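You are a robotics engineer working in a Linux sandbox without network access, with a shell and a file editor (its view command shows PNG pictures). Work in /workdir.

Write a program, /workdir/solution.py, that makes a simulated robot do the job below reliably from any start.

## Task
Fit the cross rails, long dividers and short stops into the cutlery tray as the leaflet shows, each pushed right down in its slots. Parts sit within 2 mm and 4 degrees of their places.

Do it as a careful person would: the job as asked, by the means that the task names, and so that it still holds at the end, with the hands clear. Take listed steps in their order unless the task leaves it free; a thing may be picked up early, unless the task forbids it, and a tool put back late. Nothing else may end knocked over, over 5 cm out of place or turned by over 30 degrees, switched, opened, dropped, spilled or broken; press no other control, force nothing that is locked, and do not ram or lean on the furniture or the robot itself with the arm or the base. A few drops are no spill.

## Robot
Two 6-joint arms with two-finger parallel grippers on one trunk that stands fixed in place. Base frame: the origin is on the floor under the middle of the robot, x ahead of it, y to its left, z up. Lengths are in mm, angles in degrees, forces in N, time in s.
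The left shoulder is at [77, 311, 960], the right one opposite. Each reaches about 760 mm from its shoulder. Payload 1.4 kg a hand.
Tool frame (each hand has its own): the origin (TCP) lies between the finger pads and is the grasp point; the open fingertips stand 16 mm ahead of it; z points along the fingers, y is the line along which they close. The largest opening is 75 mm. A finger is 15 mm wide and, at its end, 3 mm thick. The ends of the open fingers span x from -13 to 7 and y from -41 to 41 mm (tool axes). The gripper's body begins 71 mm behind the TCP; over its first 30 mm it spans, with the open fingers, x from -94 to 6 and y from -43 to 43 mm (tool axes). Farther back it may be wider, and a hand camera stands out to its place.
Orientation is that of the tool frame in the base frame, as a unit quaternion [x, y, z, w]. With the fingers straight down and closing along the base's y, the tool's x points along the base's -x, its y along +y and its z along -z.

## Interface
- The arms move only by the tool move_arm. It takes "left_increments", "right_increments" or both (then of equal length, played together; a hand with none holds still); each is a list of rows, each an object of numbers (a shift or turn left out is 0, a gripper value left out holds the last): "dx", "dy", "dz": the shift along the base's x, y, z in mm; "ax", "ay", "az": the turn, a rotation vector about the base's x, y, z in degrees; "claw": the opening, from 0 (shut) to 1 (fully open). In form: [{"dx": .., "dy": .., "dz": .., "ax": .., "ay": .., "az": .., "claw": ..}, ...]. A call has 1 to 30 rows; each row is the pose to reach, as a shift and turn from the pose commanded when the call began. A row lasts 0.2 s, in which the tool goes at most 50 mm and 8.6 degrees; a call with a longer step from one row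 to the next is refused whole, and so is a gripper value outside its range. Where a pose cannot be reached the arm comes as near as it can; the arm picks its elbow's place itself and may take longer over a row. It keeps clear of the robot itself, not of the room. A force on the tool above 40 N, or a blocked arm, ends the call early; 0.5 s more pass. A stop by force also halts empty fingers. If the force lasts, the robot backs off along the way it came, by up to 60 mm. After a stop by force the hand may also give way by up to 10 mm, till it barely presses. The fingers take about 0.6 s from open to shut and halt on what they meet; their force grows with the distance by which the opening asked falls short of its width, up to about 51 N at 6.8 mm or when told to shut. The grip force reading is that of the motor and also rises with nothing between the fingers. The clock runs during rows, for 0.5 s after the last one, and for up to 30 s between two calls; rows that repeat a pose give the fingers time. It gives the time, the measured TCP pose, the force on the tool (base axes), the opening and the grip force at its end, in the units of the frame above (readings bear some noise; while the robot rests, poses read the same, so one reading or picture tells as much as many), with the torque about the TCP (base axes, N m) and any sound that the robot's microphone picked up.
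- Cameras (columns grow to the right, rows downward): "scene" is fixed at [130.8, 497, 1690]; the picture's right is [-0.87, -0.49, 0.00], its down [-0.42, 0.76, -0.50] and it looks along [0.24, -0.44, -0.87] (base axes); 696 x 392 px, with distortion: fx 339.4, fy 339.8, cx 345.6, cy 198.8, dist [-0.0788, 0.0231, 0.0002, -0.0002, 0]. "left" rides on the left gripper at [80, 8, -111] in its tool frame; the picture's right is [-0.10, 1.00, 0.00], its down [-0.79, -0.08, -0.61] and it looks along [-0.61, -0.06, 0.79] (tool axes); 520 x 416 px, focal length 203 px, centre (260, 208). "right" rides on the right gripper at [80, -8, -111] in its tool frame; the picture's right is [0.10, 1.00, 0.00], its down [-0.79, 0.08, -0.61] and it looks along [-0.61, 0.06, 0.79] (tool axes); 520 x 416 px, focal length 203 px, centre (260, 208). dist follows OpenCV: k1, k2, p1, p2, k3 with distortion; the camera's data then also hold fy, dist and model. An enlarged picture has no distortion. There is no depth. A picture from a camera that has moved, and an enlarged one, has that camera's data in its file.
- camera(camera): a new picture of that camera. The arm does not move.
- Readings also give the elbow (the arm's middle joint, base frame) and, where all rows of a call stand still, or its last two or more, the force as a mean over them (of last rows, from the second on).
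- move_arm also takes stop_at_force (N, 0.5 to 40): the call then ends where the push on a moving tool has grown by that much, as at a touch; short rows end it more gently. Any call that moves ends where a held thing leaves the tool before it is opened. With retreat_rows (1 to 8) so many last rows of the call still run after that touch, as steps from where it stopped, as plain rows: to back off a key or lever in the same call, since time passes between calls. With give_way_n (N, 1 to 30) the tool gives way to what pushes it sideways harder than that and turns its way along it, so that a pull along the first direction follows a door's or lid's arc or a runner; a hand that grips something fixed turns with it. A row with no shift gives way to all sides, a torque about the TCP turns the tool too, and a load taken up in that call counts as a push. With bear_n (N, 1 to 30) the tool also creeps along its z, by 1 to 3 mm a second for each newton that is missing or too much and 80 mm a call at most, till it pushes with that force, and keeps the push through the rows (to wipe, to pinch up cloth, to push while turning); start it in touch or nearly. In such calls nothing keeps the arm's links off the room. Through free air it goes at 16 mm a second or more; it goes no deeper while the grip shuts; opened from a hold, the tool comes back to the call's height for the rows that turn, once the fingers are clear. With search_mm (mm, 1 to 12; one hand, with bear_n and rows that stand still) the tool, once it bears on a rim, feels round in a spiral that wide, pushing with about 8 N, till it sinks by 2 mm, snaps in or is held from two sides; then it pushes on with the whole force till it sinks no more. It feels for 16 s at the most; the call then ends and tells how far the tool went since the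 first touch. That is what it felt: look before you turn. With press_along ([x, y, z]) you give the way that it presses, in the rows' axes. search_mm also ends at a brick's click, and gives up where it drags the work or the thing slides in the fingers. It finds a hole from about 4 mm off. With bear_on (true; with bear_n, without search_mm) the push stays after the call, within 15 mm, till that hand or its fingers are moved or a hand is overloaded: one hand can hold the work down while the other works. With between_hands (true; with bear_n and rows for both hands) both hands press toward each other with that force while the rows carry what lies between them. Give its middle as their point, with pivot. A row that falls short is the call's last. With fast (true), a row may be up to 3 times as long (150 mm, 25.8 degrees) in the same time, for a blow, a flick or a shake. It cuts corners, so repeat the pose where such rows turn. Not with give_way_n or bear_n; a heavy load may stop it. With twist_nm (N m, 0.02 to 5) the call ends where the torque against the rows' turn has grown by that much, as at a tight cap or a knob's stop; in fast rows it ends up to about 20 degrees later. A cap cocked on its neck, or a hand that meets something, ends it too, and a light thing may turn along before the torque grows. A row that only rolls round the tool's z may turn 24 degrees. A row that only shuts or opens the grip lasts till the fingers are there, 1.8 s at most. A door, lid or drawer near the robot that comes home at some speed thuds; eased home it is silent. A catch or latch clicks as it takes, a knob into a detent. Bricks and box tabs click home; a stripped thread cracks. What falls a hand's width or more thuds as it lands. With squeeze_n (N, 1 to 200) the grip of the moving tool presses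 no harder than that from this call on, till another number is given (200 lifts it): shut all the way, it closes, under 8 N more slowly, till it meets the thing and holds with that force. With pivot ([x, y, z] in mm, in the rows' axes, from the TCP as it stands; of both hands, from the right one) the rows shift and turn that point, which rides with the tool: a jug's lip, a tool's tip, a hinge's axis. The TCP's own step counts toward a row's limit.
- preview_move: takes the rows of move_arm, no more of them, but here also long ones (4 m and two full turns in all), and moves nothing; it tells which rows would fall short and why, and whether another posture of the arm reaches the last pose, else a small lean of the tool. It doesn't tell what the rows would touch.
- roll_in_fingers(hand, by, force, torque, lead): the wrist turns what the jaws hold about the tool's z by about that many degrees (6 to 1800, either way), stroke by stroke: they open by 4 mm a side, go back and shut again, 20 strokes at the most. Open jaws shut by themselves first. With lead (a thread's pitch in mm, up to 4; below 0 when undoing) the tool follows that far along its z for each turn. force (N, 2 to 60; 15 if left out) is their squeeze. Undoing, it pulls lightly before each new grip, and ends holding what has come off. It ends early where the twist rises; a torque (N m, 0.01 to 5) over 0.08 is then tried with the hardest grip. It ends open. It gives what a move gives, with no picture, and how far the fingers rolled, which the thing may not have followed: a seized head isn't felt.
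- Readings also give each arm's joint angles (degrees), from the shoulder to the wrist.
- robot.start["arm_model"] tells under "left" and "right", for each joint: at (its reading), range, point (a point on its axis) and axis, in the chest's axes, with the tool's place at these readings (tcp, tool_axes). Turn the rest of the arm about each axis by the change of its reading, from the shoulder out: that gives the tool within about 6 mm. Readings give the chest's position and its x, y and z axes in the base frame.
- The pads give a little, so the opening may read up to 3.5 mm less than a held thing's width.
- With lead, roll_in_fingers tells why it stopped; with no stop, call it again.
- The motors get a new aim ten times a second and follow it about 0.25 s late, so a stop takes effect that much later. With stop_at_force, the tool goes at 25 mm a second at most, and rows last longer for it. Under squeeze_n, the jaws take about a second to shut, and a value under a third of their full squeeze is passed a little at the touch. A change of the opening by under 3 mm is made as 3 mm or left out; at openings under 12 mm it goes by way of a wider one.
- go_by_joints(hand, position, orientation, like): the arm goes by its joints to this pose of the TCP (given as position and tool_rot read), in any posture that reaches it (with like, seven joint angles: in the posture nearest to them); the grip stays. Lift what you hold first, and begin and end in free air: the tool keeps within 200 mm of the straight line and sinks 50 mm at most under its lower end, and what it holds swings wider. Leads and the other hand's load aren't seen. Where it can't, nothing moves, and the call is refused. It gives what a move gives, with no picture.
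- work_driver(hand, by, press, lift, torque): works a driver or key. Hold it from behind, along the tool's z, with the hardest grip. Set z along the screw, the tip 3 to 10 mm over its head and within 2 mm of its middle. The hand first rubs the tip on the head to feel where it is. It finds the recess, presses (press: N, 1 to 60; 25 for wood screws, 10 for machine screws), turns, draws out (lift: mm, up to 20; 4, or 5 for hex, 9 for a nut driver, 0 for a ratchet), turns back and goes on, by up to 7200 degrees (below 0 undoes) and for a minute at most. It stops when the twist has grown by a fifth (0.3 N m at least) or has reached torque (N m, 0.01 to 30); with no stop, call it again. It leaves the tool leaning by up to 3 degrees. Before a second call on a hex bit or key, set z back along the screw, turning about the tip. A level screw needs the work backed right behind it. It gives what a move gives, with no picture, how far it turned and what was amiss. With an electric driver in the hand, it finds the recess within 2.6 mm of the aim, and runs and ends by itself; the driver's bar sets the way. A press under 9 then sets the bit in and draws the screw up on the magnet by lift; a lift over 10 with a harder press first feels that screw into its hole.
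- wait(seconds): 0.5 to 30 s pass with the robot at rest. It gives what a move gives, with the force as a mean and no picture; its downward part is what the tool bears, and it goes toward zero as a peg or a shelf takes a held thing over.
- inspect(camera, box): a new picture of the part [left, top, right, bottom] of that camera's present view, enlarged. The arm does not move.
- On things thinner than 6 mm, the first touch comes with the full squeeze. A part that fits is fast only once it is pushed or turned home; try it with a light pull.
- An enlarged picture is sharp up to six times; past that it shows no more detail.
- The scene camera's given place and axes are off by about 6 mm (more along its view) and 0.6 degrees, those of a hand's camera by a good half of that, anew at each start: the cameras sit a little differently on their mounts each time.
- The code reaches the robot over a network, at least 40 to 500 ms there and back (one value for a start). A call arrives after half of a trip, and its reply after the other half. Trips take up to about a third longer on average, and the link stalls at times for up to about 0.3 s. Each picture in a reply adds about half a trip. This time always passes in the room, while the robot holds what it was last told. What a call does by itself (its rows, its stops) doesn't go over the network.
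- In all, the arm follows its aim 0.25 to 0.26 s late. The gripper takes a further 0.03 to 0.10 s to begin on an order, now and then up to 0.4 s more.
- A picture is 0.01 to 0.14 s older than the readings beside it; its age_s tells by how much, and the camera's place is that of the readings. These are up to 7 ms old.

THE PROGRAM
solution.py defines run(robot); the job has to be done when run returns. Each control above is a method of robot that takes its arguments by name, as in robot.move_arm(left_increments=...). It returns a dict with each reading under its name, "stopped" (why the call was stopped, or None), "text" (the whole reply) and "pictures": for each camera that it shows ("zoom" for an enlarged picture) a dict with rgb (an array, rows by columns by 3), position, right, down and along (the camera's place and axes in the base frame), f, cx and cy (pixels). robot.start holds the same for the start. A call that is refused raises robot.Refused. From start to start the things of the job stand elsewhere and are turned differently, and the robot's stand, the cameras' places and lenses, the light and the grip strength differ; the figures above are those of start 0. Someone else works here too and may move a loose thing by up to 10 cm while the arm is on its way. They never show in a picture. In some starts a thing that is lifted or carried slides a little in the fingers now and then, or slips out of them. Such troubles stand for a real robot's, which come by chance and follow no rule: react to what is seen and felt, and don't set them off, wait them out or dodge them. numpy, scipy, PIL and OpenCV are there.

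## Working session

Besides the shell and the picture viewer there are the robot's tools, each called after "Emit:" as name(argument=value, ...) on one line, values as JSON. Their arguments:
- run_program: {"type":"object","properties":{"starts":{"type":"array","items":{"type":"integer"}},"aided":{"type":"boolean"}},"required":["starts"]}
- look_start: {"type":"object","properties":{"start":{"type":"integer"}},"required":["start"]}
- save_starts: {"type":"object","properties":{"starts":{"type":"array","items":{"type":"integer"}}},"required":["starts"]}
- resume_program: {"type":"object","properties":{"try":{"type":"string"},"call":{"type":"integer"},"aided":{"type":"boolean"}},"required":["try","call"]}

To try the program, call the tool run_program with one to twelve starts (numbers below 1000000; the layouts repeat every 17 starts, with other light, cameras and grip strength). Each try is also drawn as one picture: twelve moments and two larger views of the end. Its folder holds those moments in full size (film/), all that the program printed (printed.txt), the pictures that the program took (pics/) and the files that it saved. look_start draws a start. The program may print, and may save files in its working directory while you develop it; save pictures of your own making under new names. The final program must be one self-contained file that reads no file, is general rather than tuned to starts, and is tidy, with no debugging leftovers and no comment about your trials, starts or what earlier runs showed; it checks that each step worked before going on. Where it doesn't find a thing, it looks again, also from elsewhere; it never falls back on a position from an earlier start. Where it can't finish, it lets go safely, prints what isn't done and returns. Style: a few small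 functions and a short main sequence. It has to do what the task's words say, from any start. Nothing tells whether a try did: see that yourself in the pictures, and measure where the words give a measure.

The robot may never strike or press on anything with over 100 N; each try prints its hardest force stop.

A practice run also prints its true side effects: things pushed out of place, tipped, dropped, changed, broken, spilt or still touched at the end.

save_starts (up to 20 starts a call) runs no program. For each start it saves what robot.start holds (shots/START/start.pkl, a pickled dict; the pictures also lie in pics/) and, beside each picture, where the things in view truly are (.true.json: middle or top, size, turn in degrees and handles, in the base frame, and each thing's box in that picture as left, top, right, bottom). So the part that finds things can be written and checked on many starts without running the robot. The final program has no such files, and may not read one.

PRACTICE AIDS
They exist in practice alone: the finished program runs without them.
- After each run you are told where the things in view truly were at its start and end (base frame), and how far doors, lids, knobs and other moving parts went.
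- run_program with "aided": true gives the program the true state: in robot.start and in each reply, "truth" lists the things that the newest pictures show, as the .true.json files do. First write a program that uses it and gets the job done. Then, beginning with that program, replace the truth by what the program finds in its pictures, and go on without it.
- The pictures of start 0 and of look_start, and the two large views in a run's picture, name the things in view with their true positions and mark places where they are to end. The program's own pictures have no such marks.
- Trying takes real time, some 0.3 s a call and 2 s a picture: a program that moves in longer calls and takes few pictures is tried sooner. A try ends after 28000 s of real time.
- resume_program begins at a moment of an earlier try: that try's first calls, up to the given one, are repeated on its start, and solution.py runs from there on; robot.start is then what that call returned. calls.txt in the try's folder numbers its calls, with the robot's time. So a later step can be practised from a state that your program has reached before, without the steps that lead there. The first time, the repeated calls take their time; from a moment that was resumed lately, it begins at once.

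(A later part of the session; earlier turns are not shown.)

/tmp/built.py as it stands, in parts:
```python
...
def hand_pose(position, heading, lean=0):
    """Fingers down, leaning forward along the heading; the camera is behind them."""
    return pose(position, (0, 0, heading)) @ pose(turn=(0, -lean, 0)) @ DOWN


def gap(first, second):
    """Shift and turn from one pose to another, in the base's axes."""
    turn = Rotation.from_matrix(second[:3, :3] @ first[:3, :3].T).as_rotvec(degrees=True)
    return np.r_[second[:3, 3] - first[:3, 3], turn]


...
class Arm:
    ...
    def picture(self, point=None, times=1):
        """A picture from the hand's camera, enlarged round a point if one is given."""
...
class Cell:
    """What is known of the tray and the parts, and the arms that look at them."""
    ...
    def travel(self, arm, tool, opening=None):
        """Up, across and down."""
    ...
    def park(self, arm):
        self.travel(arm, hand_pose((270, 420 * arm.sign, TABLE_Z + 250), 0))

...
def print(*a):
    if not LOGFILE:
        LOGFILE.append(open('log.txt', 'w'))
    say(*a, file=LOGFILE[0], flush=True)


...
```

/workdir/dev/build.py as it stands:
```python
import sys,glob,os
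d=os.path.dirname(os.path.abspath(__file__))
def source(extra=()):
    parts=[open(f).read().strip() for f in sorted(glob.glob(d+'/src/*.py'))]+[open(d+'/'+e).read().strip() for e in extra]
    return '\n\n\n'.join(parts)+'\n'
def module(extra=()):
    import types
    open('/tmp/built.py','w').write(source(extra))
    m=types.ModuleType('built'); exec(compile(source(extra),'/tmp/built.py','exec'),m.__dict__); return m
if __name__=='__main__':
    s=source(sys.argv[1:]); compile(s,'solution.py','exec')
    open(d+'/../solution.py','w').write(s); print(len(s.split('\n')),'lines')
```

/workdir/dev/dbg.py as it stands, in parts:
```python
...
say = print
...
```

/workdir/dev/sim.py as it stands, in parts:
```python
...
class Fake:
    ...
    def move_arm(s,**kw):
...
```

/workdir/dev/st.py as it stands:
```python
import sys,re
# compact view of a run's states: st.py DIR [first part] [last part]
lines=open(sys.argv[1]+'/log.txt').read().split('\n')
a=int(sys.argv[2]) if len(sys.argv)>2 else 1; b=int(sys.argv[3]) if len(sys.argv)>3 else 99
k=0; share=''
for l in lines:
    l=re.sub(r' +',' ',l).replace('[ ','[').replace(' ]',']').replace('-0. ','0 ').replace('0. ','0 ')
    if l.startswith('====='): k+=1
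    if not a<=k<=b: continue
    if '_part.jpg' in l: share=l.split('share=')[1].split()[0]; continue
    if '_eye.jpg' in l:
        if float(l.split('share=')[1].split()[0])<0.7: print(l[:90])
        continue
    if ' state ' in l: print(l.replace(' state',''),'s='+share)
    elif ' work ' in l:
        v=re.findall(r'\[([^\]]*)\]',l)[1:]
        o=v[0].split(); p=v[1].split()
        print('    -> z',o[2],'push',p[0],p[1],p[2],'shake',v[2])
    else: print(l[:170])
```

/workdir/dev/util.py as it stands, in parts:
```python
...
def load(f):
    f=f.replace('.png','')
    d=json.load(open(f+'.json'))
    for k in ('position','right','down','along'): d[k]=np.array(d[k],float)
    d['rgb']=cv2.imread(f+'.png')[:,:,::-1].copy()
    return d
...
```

View /workdir/runs/013_start0/film.png

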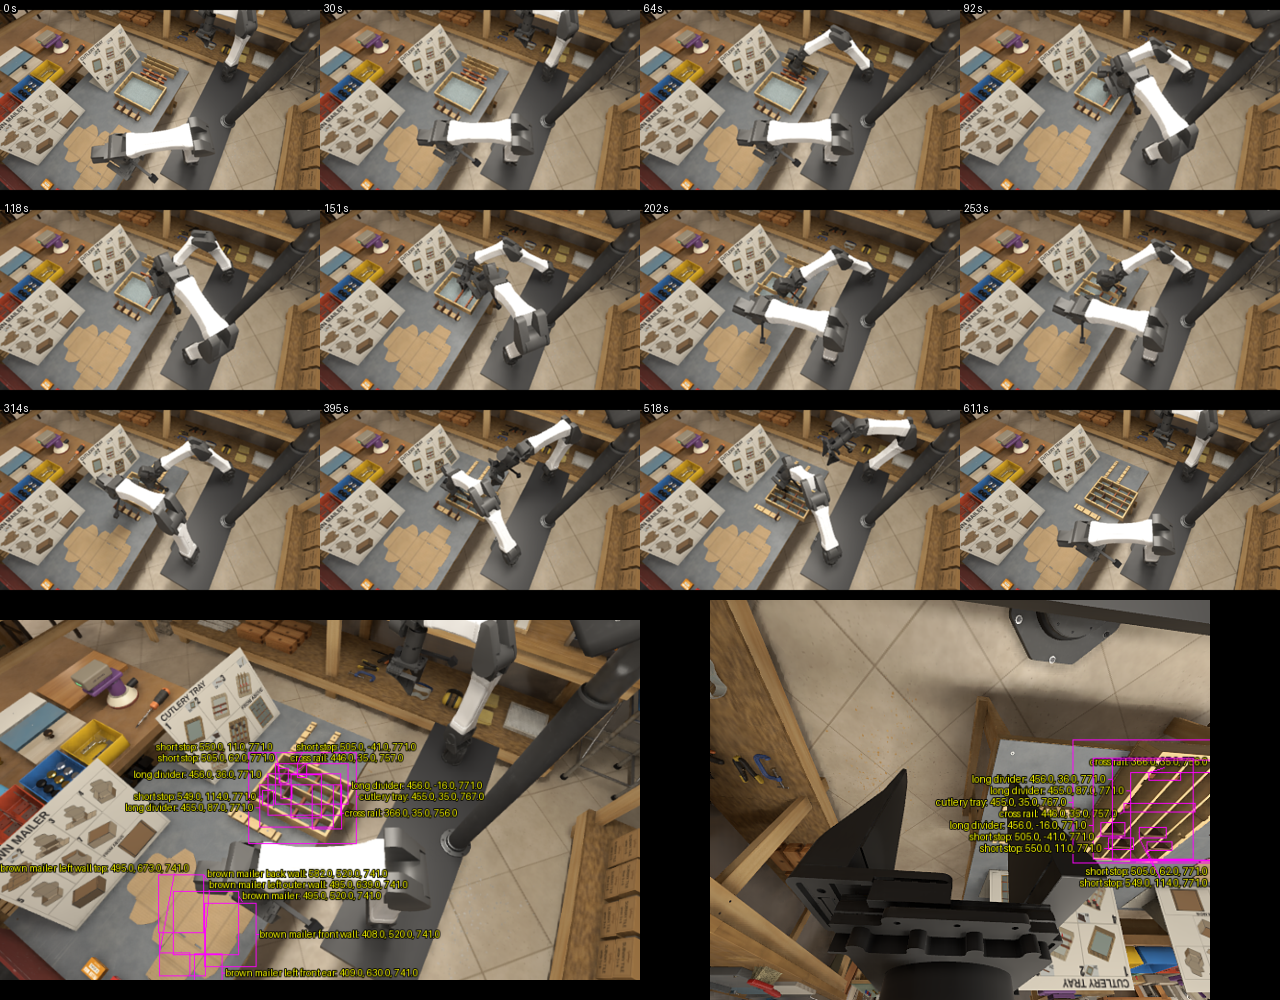

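```bash
cd /workdir && python3 dev/st.py runs/013_start4 8 8 | cut -c1-150 | head -60; echo; python3 dev/st.py runs/013_start6 6 6 | cut -c1-150 | head -50
```

```text
===== short stop left cost 11.0 [95. -25.8] width 56.0 lean 40 75
[404] shut miss=[-0.1 0.1 -0.5 0.1 -0.1 0.1] w=55.2
[407] post tool=[310.4 -125.5 1029.4] heading=45.0 joints=[30.4 -22.6 119.9 38.4 79.7 -8.8] cost=8.53 options=32
[410] x=-1.42 y=[-2.5 -2.6] h=[70.3 69.8] F=[-0.5 1.5 0.6] slip=[-1.1 -0.5 -1.5 0.1 -0.8 0.] err=[1. -1.2 -1.9 2.] s=0.73
[414] x=0.52 y=[-0.8 -0.7] h=[54.4 54.1] F=[-0.8 -0.2 0.] slip=[-1.1 -0.5 -1.2 0.1 -0.9 -0.1] err=[0.5 -2. -1.7 2.] s=0.66
    -> z 50 push 0 0 -2.5 shake 0 0 0
[418] x=1.32 y=[0.1 0.2] h=[47.8 48.] F=[-1.1 0.3 0.4] slip=[-1. -0.5 -1.2 0.1 -0.9 -0.] err=[1.1 -1.2 -2.1 1.] s=0.67
    -> z 50 push 0 0 -3 shake 1.2 0 0.
[421] x=4.38 y=[1.6 2.1] h=[37.2 38.] F=[1.7 -0.5 1.1] slip=[-0.8 -0.5 -0.9 0.1 -0.9 -0.] err=[0.8 -0.5 -2.4 3.] s=0.51
[428] x=3.61 y=[-6.7 -6.3] h=[37.2 37.8] F=[-3.8 2.2 8.9] slip=[-0.8 0 -0.9 0 -0.9 0.] err=[1.6 -3.8 -2.5 4.] s=0.32
[435] x=3.22 y=[-6.5 -6.2] h=[37. 37.7] F=[-4.8 4.3 11.2] slip=[-0.8 0 -0.9 0 -0.9 0.] err=[1.2 -3. -2.6 5.] s=0.34
[442] x=2.55 y=[-6.4 -5.9] h=[36.8 37.1] F=[-3.8 3.6 10.4] slip=[-0.8 0 -0.9 0 -0.9 0.] err=[1.8 -3. -3. 4.] s=0.36
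    -> z 12. push 0 0 -2.5 shake 0 0 0
[446] x=-0.54 y=[-7.4 -7.3] h=[33.5 33.6] F=[-4.6 3.3 8.4] slip=[-0.8 0 -0.9 0 -0.9 0.] err=[-0.2 -3.9 -4.4 5.] s=0.24
    -> z 12. push 0 0 -3 shake 0 1.5 120.
[449] x=-0.97 y=[3.4 3.3] h=[8.3 8.2] F=[-0.1 1.1 2.6] slip=[-0.8 0 -0.9 0 -0.9 -0.] err=[0.3 -3.7 -5.7 6.] s=0.21
RESULT True
[454] x=0.0 y=[0 0.] h=[0 0.] home=0.37 err=[1.3 -5.6 -14. 0.] s=0.37
[463] x=-0.0 y=[0 0.] h=[0 0.] home=0.3 err=[1.2 -6.6 -13. 3.] s=0.3

===== short stop right cost 0.0 [95. 77.2] width 6.0 lean 0 28.0
[259] d207_eye.jpg share=0.48 moved=[3.8 2.9 -0.4 -0.2 -0.2 -1.4]
[267] shut miss=[0.8 49.4 -3.5 -3.2 0.1 -0.1] w=5.3
[270] post tool=[289.5 68.8 1030.3] heading=-60.0 joints=[38.5 -18.3 116.2 37.3 72.1 -14.3] cost=6.96 options=23
[272] d210_eye.jpg share=0.58 moved=[3.7 4.7 -0.4 -0.3 -1. 0.2]
[273] d211_eye.jpg share=0.51 moved=[4.6 0.9 -1. -1.1 0.9 -1.]
[273] x=8.35 y=[-96.1 -95.8] h=[82.4 83.] F=[-0.7 -0.2 0.8] slip=[1.1 -0.1 -3.5 0 0.1 -0.] err=[1.3 -36. 1.6 4.] s=0.84
[279] d213_eye.jpg share=0.62 moved=[4. 5. 0 -0.3 -0.9 0.1]
[280] d214_eye.jpg share=0.55 moved=[-0.2 -4.4 -0.2 -1.3 0.5 -1.3]
[280] x=4.64 y=[-30.7 -30.8] h=[56.1 56.2] F=[1.6 0.6 0.6] slip=[1.5 -0.1 -3.9 0 0.1 -0.] err=[5.8 -45.7 2.2 0.] s=0.54
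[286] d217_eye.jpg share=0.62 moved=[3.8 0.7 0.7 0 0.3 -0.4]
[287] d218_eye.jpg share=0.52 moved=[-1.2 -4. -0.4 -0.5 0.2 -1.1]
[287] x=-1.27 y=[-21.9 -22.7] h=[56.2 56.2] F=[1.5 0.3 0.4] slip=[1.3 -0.1 -3.7 0 0.1 -0.] err=[5. -46.4 2.2 0.] s=0.57
[293] d221_eye.jpg share=0.65 moved=[5. 1.1 0.9 0 0.5 -0.6]
[294] d222_eye.jpg share=0.52 moved=[-1.8 -2.9 -0.3 -0.5 0.4 -0.4]
[294] x=-1.12 y=[-20.7 -21.6] h=[55.4 55.4] F=[1.3 0.5 -0.9] slip=[1.4 -0.1 -3.4 0.1 0.2 -0.] err=[4.2 -47.1 1.4 0.] s=0.5
    -> z 50 push 0 0 -2.5 shake 0 0 0
[297] d225_eye.jpg share=0.69 moved=[0 0.2 0.6 0 0.1 -0.]
[298] d226_eye.jpg share=0.53 moved=[-2.2 -1.2 0.2 -0.9 0.3 -0.1]
[298] x=2.68 y=[-34.7 -34.9] h=[44.1 43.8] F=[-1.6 -0.6 0.] slip=[1.4 -0.1 -3.5 0.1 0.2 -0.] err=[3. -48. 2. 0.] s=0.57
[304] d229_eye.jpg share=0.67 moved=[-1.1 -0.2 0.8 0.1 -0.1 0.1]
[305] d230_eye.jpg share=0.5 moved=[-0.1 -2.3 0.2 -0.5 0 -0.3]
[305] x=1.27 y=[-23.8 -23.6] h=[16.8 16.9] F=[0.7 0.7 -0.3] slip=[2.2 0.2 -3.1 0 0.1 0.] err=[2.5 -45.8 0.9 0.] s=0.45
[311] d233_eye.jpg share=0.66 moved=[0.1 0 0.1 0 0 -0.1]
[312] d234_eye.jpg share=0.5 moved=[-0.3 -2.3 0 -0.6 0 -0.1]
[312] x=1.14 y=[-23.4 -23.2] h=[17.3 17.2] F=[2.8 1.5 -0.1] slip=[2.2 0 -3.1 0 0.1 -0.] err=[2.4 -46.2 1.3 0.] s=0.36
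[318] d237_eye.jpg share=0.68 moved=[-0.5 0 0.3 0 -0.1 0.]
[319] d238_eye.jpg share=0.49 moved=[0.2 -3. -0.3 -0.6 0 -0.2]
[319] x=1.93 y=[-22.4 -22.4] h=[17.6 18.1] F=[2.6 1.2 -0.2] slip=[2.5 0.1 -3.6 0 0.1 0.] err=[3. -45.4 1.9 1.] s=0.4
    -> z 12. push 0 0 -2.5 shake 0 0 0
[322] d241_eye.jpg share=0.66 moved=[-0.6 -0.5 -0.6 -0.1 -0.1 0.1]
[323] d242_eye.jpg share=0.51 moved=[-1.7 -1.7 0.7 -0.8 0.3 -0.2]
[323] x=1.43 y=[-26.3 -26.2] h=[13.7 13.5] F=[-3.4 -1.3 2.2] slip=[2.5 0.1 -3.6 0 0.1 -0.] err=[1.8 -47.9 1.6 1.] s=0.44
    -> z 12. push 0 0 -3 shake 0 1.5 120.
[325] d245_eye.jpg share=0.67 moved=[-0.7 -0.4 -0.1 0 -0.1 0.1]
[326] d246_eye.jpg share=0.53 moved=[-1.5 -2.2 0.6 -0.8 0.3 -0.3]
[326] x=2.42 y=[-35.2 -35.3] h=[13.4 13.5] F=[0.5 0.7 4.] slip=[2.5 0.1 -3.7 0 0.1 0.] err=[2.6 -47.2 1.4 0.] s=0.41
    -> z 12. push 0 0 -3 shake 0 1.9 150.
[328] d249_eye.jpg share=0.67 moved=[0.5 -0.1 -0.3 0 0 -0.1]
[329] d250_eye.jpg share=0.55 moved=[-0.7 -3.2 0.2 -0.7 0 -0.6]
[329] x=3.44 y=[-41.1 -41.] h=[13.6 13.7] F=[1.6 1.7 3.6] slip=[2.5 -0.1 -3.6 0 0.1 -0.] err=[3.6 -46.5 1.6 2.] s=0.5
    -> z 12. push 0 0 -3 shake 0 2.2 180.
[331] d253_eye.jpg share=0.67 moved=[1.2 0.3 0.2 0 0.1 -0.2]
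[332] d254_eye.jpg share=0.54 moved=[-1.1 -1.7 0.2 -0.8 0.1 -0.2]
[332] x=1.47 y=[-39.6 -40.] h=[13.6 13.8] F=[0.5 0.6 3.4] slip=[2.5 0 -3.6 0 0.1 0.] err=[1.6 -46.4 1.7 1.] s=0.25
    -> z 12. push 0 0 -3 shake 0 2.6 210.
[334] d257_eye.jpg share=0.69 moved=[-0.9 -0.4 -0.1 0 -0.1 0.2]
[335] d258_eye.jpg share=0.58 moved=[0.2 -2.6 -1. -0.7 -0.1 -0.4]
[335] x=2.44 y=[-46.1 -46.1] h=[8.3 8.6] F=[5.2 2.6 0.3] slip=[2.6 0.2 -3.6 0 0.1 0.] err=[2.5 -45.3 2.4 2.] s=0.42
    -> z 0 push 0 0 -3 shake 0 0 0
```

```bash
cd /workdir && sed -n '/=====.*short stop/,$p' runs/013_start6/log.txt | head -22 | cut -c1-200; python3 - <<'E'
import pickle,numpy as np
np.set_printoptions(precision=1,suppress=True,linewidth=200)
L=pickle.load(open('runs/013_start6/log.pkl','rb'))
for c,side,before,aims,rd,j,F,o in L:
    if 250<=c<=296: print(c,side,'aim',aims[-1][:3,3],'read',rd[:3,3],'F',F,o,len(aims),j)
E
```

```text
===== short stop right cost 0.0 [95.  77.2] width 6.0 lean 0 28.0
[259] d207_eye.jpg share=0.48 moved=[ 3.8  2.9 -0.4 -0.2 -0.2 -1.4]
[259] d208_part.jpg share=0.81 moved=[-3.6 -4.2  0.7  0.1  0.1  0.5]
[261] d209_part.jpg share=0.97 moved=[-0.7  0.1  0.2  0.1  0.1 -0.2]
[267] shut miss=[ 0.8 49.4 -3.5 -3.2  0.1 -0.1] w=5.3
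[270] post tool=[ 289.5   68.8 1030.3] heading=-60.0 joints=[ 38.5 -18.3 116.2  37.3  72.1 -14.3] cost=6.96 options=23
[272] d210_eye.jpg share=0.58 moved=[ 3.7  4.7 -0.4 -0.3 -1.   0.2]
[273] d211_eye.jpg share=0.51 moved=[ 4.6  0.9 -1.  -1.1  0.9 -1. ]
[273] d212_part.jpg share=0.84 moved=[ 0.4 -0.1 -0.1  0.  -0.  -0. ]
[273] state x=8.35 y=[-96.1 -95.8] h=[82.4 83. ] F=[-0.7 -0.2  0.8] slip=[ 1.1 -0.1 -3.5  0.   0.1 -0. ] err=[  1.3 -36.    1.6   4. ]
[279] d213_eye.jpg share=0.62 moved=[ 4.   5.  -0.  -0.3 -0.9  0.1]
[280] d214_eye.jpg share=0.55 moved=[-0.2 -4.4 -0.2 -1.3  0.5 -1.3]
[280] d215_part.jpg share=0.54 moved=[ 0.3 -0.1 -0.3  0.  -0.  -0. ]
[280] d216_part.jpg share=0.54 moved=[ 0.3 -0.1 -0.3  0.  -0.  -0. ]
[280] state x=4.64 y=[-30.7 -30.8] h=[56.1 56.2] F=[1.6 0.6 0.6] slip=[ 1.5 -0.1 -3.9  0.   0.1 -0. ] err=[  5.8 -45.7   2.2   0. ]
[286] d217_eye.jpg share=0.62 moved=[ 3.8  0.7  0.7 -0.   0.3 -0.4]
[287] d218_eye.jpg share=0.52 moved=[-1.2 -4.  -0.4 -0.5  0.2 -1.1]
[287] d219_part.jpg share=0.57 moved=[-0.2 -0.1  0.1  0.   0.  -0. ]
[287] d220_part.jpg share=0.57 moved=[-0.2 -0.1  0.1  0.   0.  -0. ]
[287] state x=-1.27 y=[-21.9 -22.7] h=[56.2 56.2] F=[1.5 0.3 0.4] slip=[ 1.3 -0.1 -3.7  0.   0.1 -0. ] err=[  5.  -46.4   2.2   0. ]
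[293] d221_eye.jpg share=0.65 moved=[ 5.   1.1  0.9 -0.   0.5 -0.6]
[294] d222_eye.jpg share=0.52 moved=[-1.8 -2.9 -0.3 -0.5  0.4 -0.4]
250 right aim [ 247.9 -214.2  791.5] read [ 248.5 -212.9  792.3] F [ 0.8 -0.9  0.2] 9.8 4 [ 27.7   4.2 146.9  24.9  80.2 -63.6]
251 right aim [ 148.6 -213.6  791.5] read [ 200.5 -213.1  792.5] F [ 5.7 -2.2  3.2] 9.8 16 [ 35.2  -5.8 156.7  23.2  81.  -55.6]
252 right aim [ 143.8 -213.5  790.9] read [ 200.4 -213.1  792.6] F [ 4.9 -0.9  1.3] 9.8 2 [ 35.2  -5.8 156.7  23.2  81.  -55.6]
253 right aim [ 139.  -213.5  790.3] read [ 200.4 -213.1  792.6] F [ 4.7 -0.9  1.1] 9.8 2 [ 35.2  -5.8 156.7  23.2  81.  -55.6]
254 right aim [ 199.1 -213.6  792.2] read [ 238.7 -217.7  792. ] F [-4.5  0.9 -1.2] 10.1 8 [ 26.7   3.7 147.7  26.7  78.8 -64.7]
255 right aim [ 199.1 -213.6  792.2] read [ 249.2 -215.2  792.8] F [-0.7  0.4 -0.9] 34.2 4 [ 26.    3.7 147.2  25.   78.7 -65.1]
256 right aim [ 247.7 -216.4  847.6] read [ 302.6 -216.3  848.9] F [-1.3  0.2  0.3] 34.2 8 [ 20.1   4.2 130.3  42.   77.6 -70.5]
258 right aim [265.5  -2.8 861.9] read [320.7  -4.8 864.8] F [-1.2 -1.5  0.6] 74.5 12 [ 52.3  37.9  80.3  61.7  89.1 -40. ]
260 right aim [260.5   1.3 823.9] read [318.3  -0.1 827. ] F [1.3 2.2 0.7] 27.7 5 [ 53.1  41.2  83.7  55.1  89.5 -39.5]
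262 right aim [259.5   2.3 791.5] read [316.4   1.5 796.2] F [ 0.4 -0.4  1.3] 27.7 6 [ 53.5  44.1  86.2  49.7  89.6 -39.2]
263 right aim [254.7   2.5 789.1] read [311.1   0.6 791.9] F [-0.9 -0.9  0.5] 27.7 2 [ 54.1  44.7  86.4  49.9  89.9 -38.2]
264 right aim [249.9   3.5 790.2] read [308.    2.7 792.2] F [-0.4 -1.   0.3] 27.7 2 [ 54.6  44.7  86.5  49.9  90.  -37.8]
265 right aim [245.1   2.7 791. ] read [304.4   1.5 790.9] F [ 1.9  1.8 -0.2] 27.7 2 [ 55.   44.   88.1  48.8  90.  -37.8]
266 right aim [240.3   3.  792.9] read [303.6   1.8 791.9] F [ 2.5  1.5 -0.9] 27.7 2 [ 55.2  43.4  88.8  48.1  90.4 -37.4]
267 right aim [240.3   3.  792.9] read [313.1   2.5 792.7] F [ 2.6 -0.7 -0.6] 5.3 4 [ 55.   43.3  88.7  46.8  92.4 -37.5]
268 right aim [307.7   3.1 810.3] read [359.5   1.1 809.7] F [-0.4 -0.2 -0.7] 5.0 12 [ 49.6  48.3  75.4  55.9  91.2 -42.6]
269 right aim [353.    2.  862.2] read [406.3   3.1 865.3] F [-2.7 -2.4 -0.5] 5.0 6 [ 45.4  53.7  52.4  72.8  90.4 -46.8]
270 right aim [ 484.4 -119.2  862.4] read [ 534.5 -112.7  871.9] F [-0.7 -0.2  0.8] 5.0 10 [ 26.4  70.8  17.9  87.9  91.  -64.8]
271 left aim [ 288.8   66.5 1039.7] read [ 287.5   67.5 1038.9] F [-1.2  0.2 -0.7] 75.0 22 [ 38.3 -18.3 116.2  37.6  72.  -13.8]
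274 right aim [ 434.1 -118.2  841.8] read [ 485.  -117.1  840.5] F [ 3.3  1.5 -0.2] 5.0 8 [ 28.2  54.6  56.5  69.9  90.1 -62.9]
275 right aim [ 429.3 -118.6  845.2] read [ 479.3 -117.8  843.2] F [ 1.9  0.8 -0.6] 5.0 2 [ 28.3  53.3  58.4  69.6  89.7 -62.4]
276 right aim [ 424.5 -118.4  846.5] read [ 473.9 -117.3  844. ] F [2.  0.4 0.1] 5.0 2 [ 28.5  51.2  61.9  67.7  89.4 -62.3]
277 right aim [ 419.7 -118.6  847.1] read [ 469.  -117.9  844.6] F [ 3.   1.3 -0.4] 5.0 2 [ 28.8  49.9  64.1  66.7  89.4 -61.9]
278 right aim [ 414.9 -118.4  847.3] read [ 464.  -117.1  845.6] F [1.6 0.6 0.6] 5.0 2 [ 29.1  48.8  65.9  66.   89.4 -61.5]
281 right aim [ 424.  -121.4  842.4] read [ 472.2 -116.3  844.1] F [-1.6 -1.2  0.4] 5.0 3 [ 28.8  50.8  62.7  67.2  89.5 -62. ]
282 right aim [ 419.2 -124.9  842.7] read [ 467.5 -119.   839.7] F [-3.2 -1.6 -0.4] 5.0 2 [ 28.8  50.5  64.4  66.6  89.5 -62. ]
283 right aim [ 414.4 -126.2  846.6] read [ 464.  -121.2  844.7] F [ 1.4  2.4 -0.6] 5.0 2 [ 28.7  48.5  66.7  65.8  89.5 -62.1]
284 right aim [ 409.6 -125.8  846.4] read [ 459.1 -122.5  844.6] F [1.  1.1 0.7] 5.0 2 [ 28.9  47.4  68.8  65.   89.5 -61.9]
285 right aim [ 404.8 -124.3  846.3] read [ 454.9 -122.2  845.8] F [1.5 0.3 0.4] 5.0 2 [ 29.1  46.4  70.2  64.4  89.3 -61.3]
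288 right aim [ 422.4 -122.1  842.7] read [ 470.9 -116.9  844.3] F [-2.4 -1.1 -0.5] 5.0 4 [ 28.7  50.4  63.3  66.9  89.4 -62.1]
289 right aim [ 417.6 -124.9  842.9] read [ 466.4 -119.6  840.6] F [1.7 2.  0.1] 5.0 2 [ 28.8  50.   65.   66.5  89.5 -62.5]
290 right aim [ 412.8 -125.6  846.2] read [ 461.6 -121.4  843.6] F [ 1.5  0.8 -0.7] 5.0 2 [ 28.9  48.1  67.8  65.3  89.4 -62.6]
291 right aim [ 408.  -124.8  847. ] read [ 457.8 -121.8  844.8] F [ 1.4 -0.3 -0.9] 5.0 2 [ 29.1  47.1  69.3  64.8  89.5 -62.2]
292 right aim [ 403.2 -123.6  846.8] read [ 453.1 -121.   845.3] F [ 1.3  0.5 -0.9] 5.0 2 [ 29.4  45.9  71.2  63.8  89.4 -61.5]
295 right aim [ 403.2 -123.6  841. ] read [ 453.8 -119.7  842.5] F [1.4 0.8 0.4] 5.0 2 [ 29.5  45.9  71.8  62.7  89.4 -61.3]
296 right aim [ 418.  -122.4  831.3] read [ 467.6 -117.6  833.8] F [-1.6 -0.6  0. ] 5.0 5 [ 28.9  50.9  64.9  65.8  89.3 -62.8]
```

```bash
cd /workdir && grep -nE '^\s*(249|250|251|252|253|254)\b' runs/013_start6/calls.txt | cut -c1-400; head -3 runs/013_start6/calls.txt | cut -c1-300; ls runs/013_start6 | grep -v jpg; python3 - <<'E'
import pickle
s=pickle.load(open('/workdir/shots/0/start.pkl','rb'))
print(s.keys()); print(s['text'][:1500]); print({k:v for k,v in s['pictures']['scene'].items() if k!='rgb'})
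sh,th=pickle.load(open('/workdir/runs/013_start6/shots.pkl','rb'))
for x in sh[:2]: print({k:(v if k!='rgb' else v.shape) for k,v in x[1].items()})
E
```

```text
249:249 393.3 s move_arm
250:250 395.1 s move_arm
251:251 397.6 s move_arm
252:252 398.4 s move_arm
253:253 399.3 s move_arm
254:254 401.6 s move_arm
1 5.0 s move_arm
2 7.3 s move_arm
3 7.4 s inspect
calls.txt
dump.pkl
film
film.png
log.pkl
log.txt
pics
printed.txt
shots.pkl
solution.py
dict_keys(['stopped', 'text', 'time', 'left_position', 'left_tool_rot', 'left_wrist_force', 'left_moment', 'left_gripper_width', 'left_grasp_force', 'left_joint angles', 'left_elbow', 'right_position', 'right_tool_rot', 'right_wrist_force', 'right_moment', 'right_gripper_width', 'right_grasp_force', 'right_joint angles', 'right_elbow', 'chest position', 'chest axes', 'pictures', 'arm_model'])
time: 0.0
left_position: [258.3, 467.4, 995.6]
left_tool_rot: [-0.002, 1.0, 0.005, 0.001]
left_wrist_force: [-0.5, 0.1, 0.8]
left_moment: [0.01, 0.03, -0.01]
left_gripper_width: 74.9
left_grasp_force: 0.0
left_joint angles: [-34.4, 4.5, 0.0, 96.3, 78.8, 90.5, -34.2]
left_elbow: [94.1, 323.0, 1223.1]
right_position: [266.9, -458.8, 968.9]
right_tool_rot: [0.001, 1.0, -0.007, 0.0]
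right_wrist_force: [0.9, 0.5, -0.1]
right_moment: [0.03, 0.03, -0.01]
right_gripper_width: 74.9
right_grasp_force: 0.0
right_joint angles: [-31.9, 5.1, 0.0, 101.9, 72.7, 90.7, -31.8]
right_elbow: [96.9, -322.9, 1223.0]
chest position: [0.0, 0.0, 960.0]
chest axes: [[1.0, -0.0002, 0.0], [0.0002, 1.0, 0.0], [0.0, 0.0, 1.0]]
{'position': array([ 130.8,  497. , 1690. ]), 'right': array([-0.8722, -0.4891,  0.    ]), 'down': array([-0.4235,  0.7552, -0.5003]), 'along': array([ 0.2447, -0.4363, -0.8659]), 'f': 339.4, 'cx': 345.6, 'cy': 198.8, 'fy': 339.8, 'dist': array([-0.0788,  0.0231,  0.0002, -0.0002,  0.    ]), 'model': 'radial', 'age_s': 0.051}
{'position': array([ -362.8, -1164.9,  2024.3]), 'right': array([ 0.8298, -0.5581,  0.    ]), 'down': array([-0.3997, -0.5942, -0.698 ]), 'along': array([ 0.3896,  0.5792, -0.7161]), 'f': 466.1, 'cx': 345.2, 'cy': 197.6, 'age_s': 0.072, 'rgb': (390, 696, 3)}
{'position': array([ -362.8, -1164.9,  2024.3]), 'right': array([ 0.8298, -0.5581,  0.    ]), 'down': array([-0.3997, -0.5942, -0.698 ]), 'along': array([ 0.3896,  0.5792, -0.7161]), 'f': 857.7, 'cx': 309.3, 'cy': 208.5, 'age_s': 0.093, 'rgb': (390, 696, 3)}
```

```bash
cd /workdir && python3 - <<'E'
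import pickle,numpy as np,cv2
ims=[]
for s in (0,4,7,14,2,16,6,13):
    sh,th=pickle.load(open(f'/workdir/runs/013_start{s}/shots.pkl','rb'))
    row=[cv2.resize(sh[0][1]['rgb'],(464,260)),cv2.resize(sh[2][1]['rgb'],(325,260)),cv2.resize(sh[3][1]['rgb'],(325,260))]
    ims.append(np.hstack(row))
cv2.imwrite('/tmp/m.png',np.hstack([np.vstack(ims[:4]),np.vstack(ims[4:])])[:,:,::-1][:,:])
for s in range(17):
    p=pickle.load(open(f'/workdir/shots/{s}/start.pkl','rb'))['pictures']['scene']; print(s,p['position'],p['f'])
E
```

```text
0 [ 130.8  497.  1690. ] 339.4
1 [  -4.4 -889.3 1377.3] 468.0
2 [ 142.6  923.1 1593.3] 491.1
3 [-309.3 -640.4 2230.4] 491.1
4 [  40.2 -372.7 1698.1] 359.9
5 [ 461.6 -690.2 1423.7] 457.8
6 [ -362.8 -1164.9  2024.3] 491.1
7 [ 235.4  622.9 1627.4] 491.1
8 [-505.2  834.2 2094.6] 491.1
9 [  96.4 -876.7 1407.3] 446.3
10 [ 144.7  566.6 1624.8] 362.2
11 [  15.4 -394.1 1596.1] 437.6
12 [-209.5  301.1 1362.4] 491.1
13 [ 533.3 -541.2 1573.3] 466.6
14 [ 219.  -511.3 1703.5] 491.1
15 [-557.1 -915.1 2006.5] 491.1
16 [-717.8 1988.1 2302.9] 491.1
```

View /tmp/m.png

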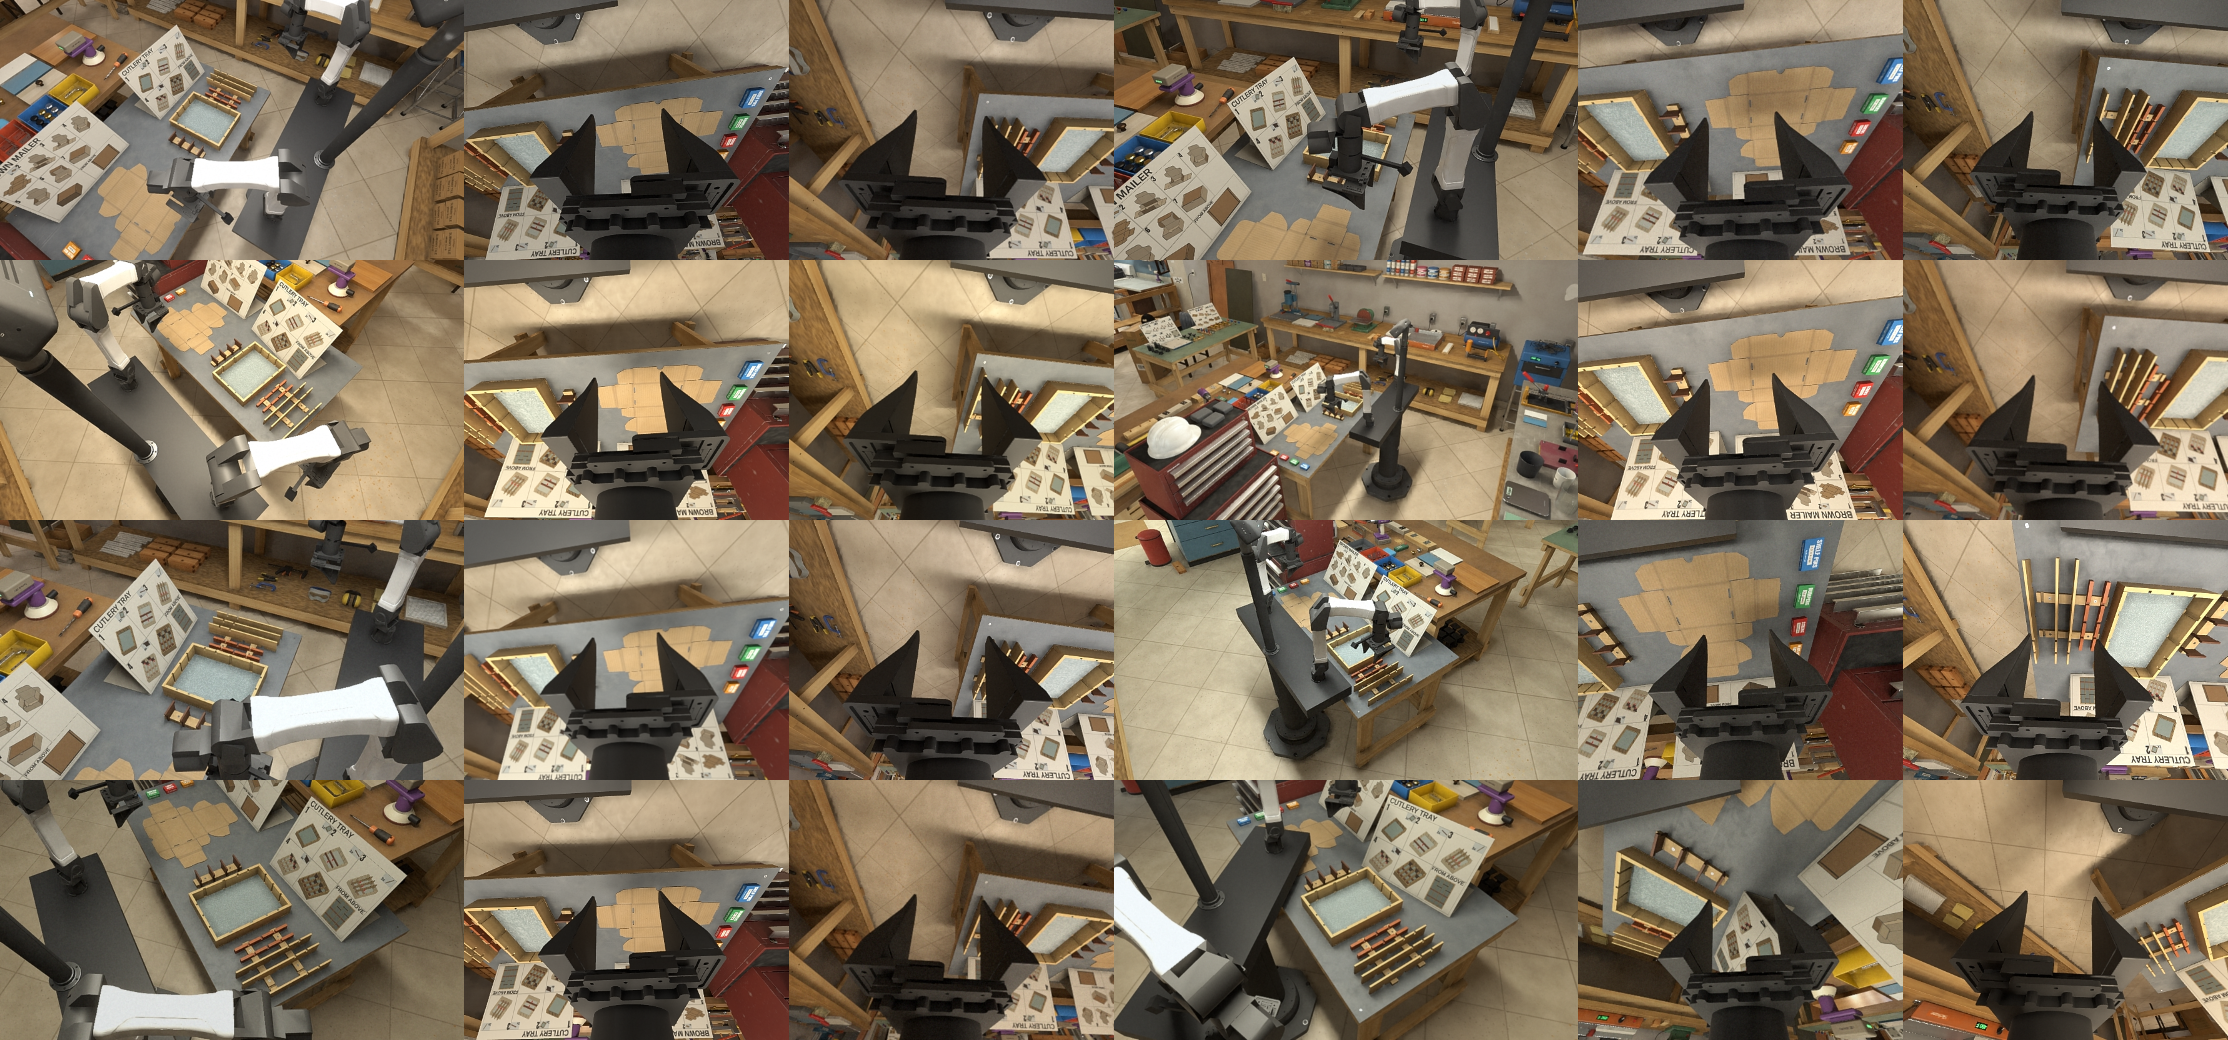

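```bash
cd /workdir/dev && cat > exp5.py <<'E'
@guarded
def run(robot):
    cell = Cell(robot)
    shots = []
    for arm in cell.arms:
        cell.park(arm)
    for arm in cell.arms:
        for x, y, z, heading, lean in ((300, 250, 1060, -25, 15), (330, 80, 1080, -20, 10), (300, 300, 1060, 10, 15)):
            cell.travel(arm, hand_pose((x, y * arm.sign, z), heading * arm.sign, lean))
            view = arm.picture()
            print(arm.side, arm.joints, gap(arm.reading, arm.aim))
            shots.append((arm.side, {**arm.lens, 'rgb': view.rgb.astype(np.uint8)}, view.eye, view.free))
        cell.park(arm)
    pickle.dump(shots, open('shots.pkl', 'wb'))
    arm = cell.arms[1]
    if abs(robot.start['pictures']['scene']['position'][0] - 130.8) < 1:
        cell.travel(arm, hand_pose((250, -213, 900), 90, 10))
        r = robot.move_arm(right_increments=[{'dx': -20 * i} for i in range(1, 7)])
        say([l for l in r['text'].split('\n') if not l.startswith(('left_', 'chest', 'truth'))], r['stopped'], [k for k in r if not k.startswith(('left_', 'right_'))])
        r = robot.move_arm(right_increments=[{'dx': 40}] * 2)
        say(r['right_position'])
        r = robot.preview_move(right_increments=[{'dx': -20 * i} for i in range(1, 7)])
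        say(r)
E
python3 build.py dbg.py exp5.py
```

```text
1125 lines
```

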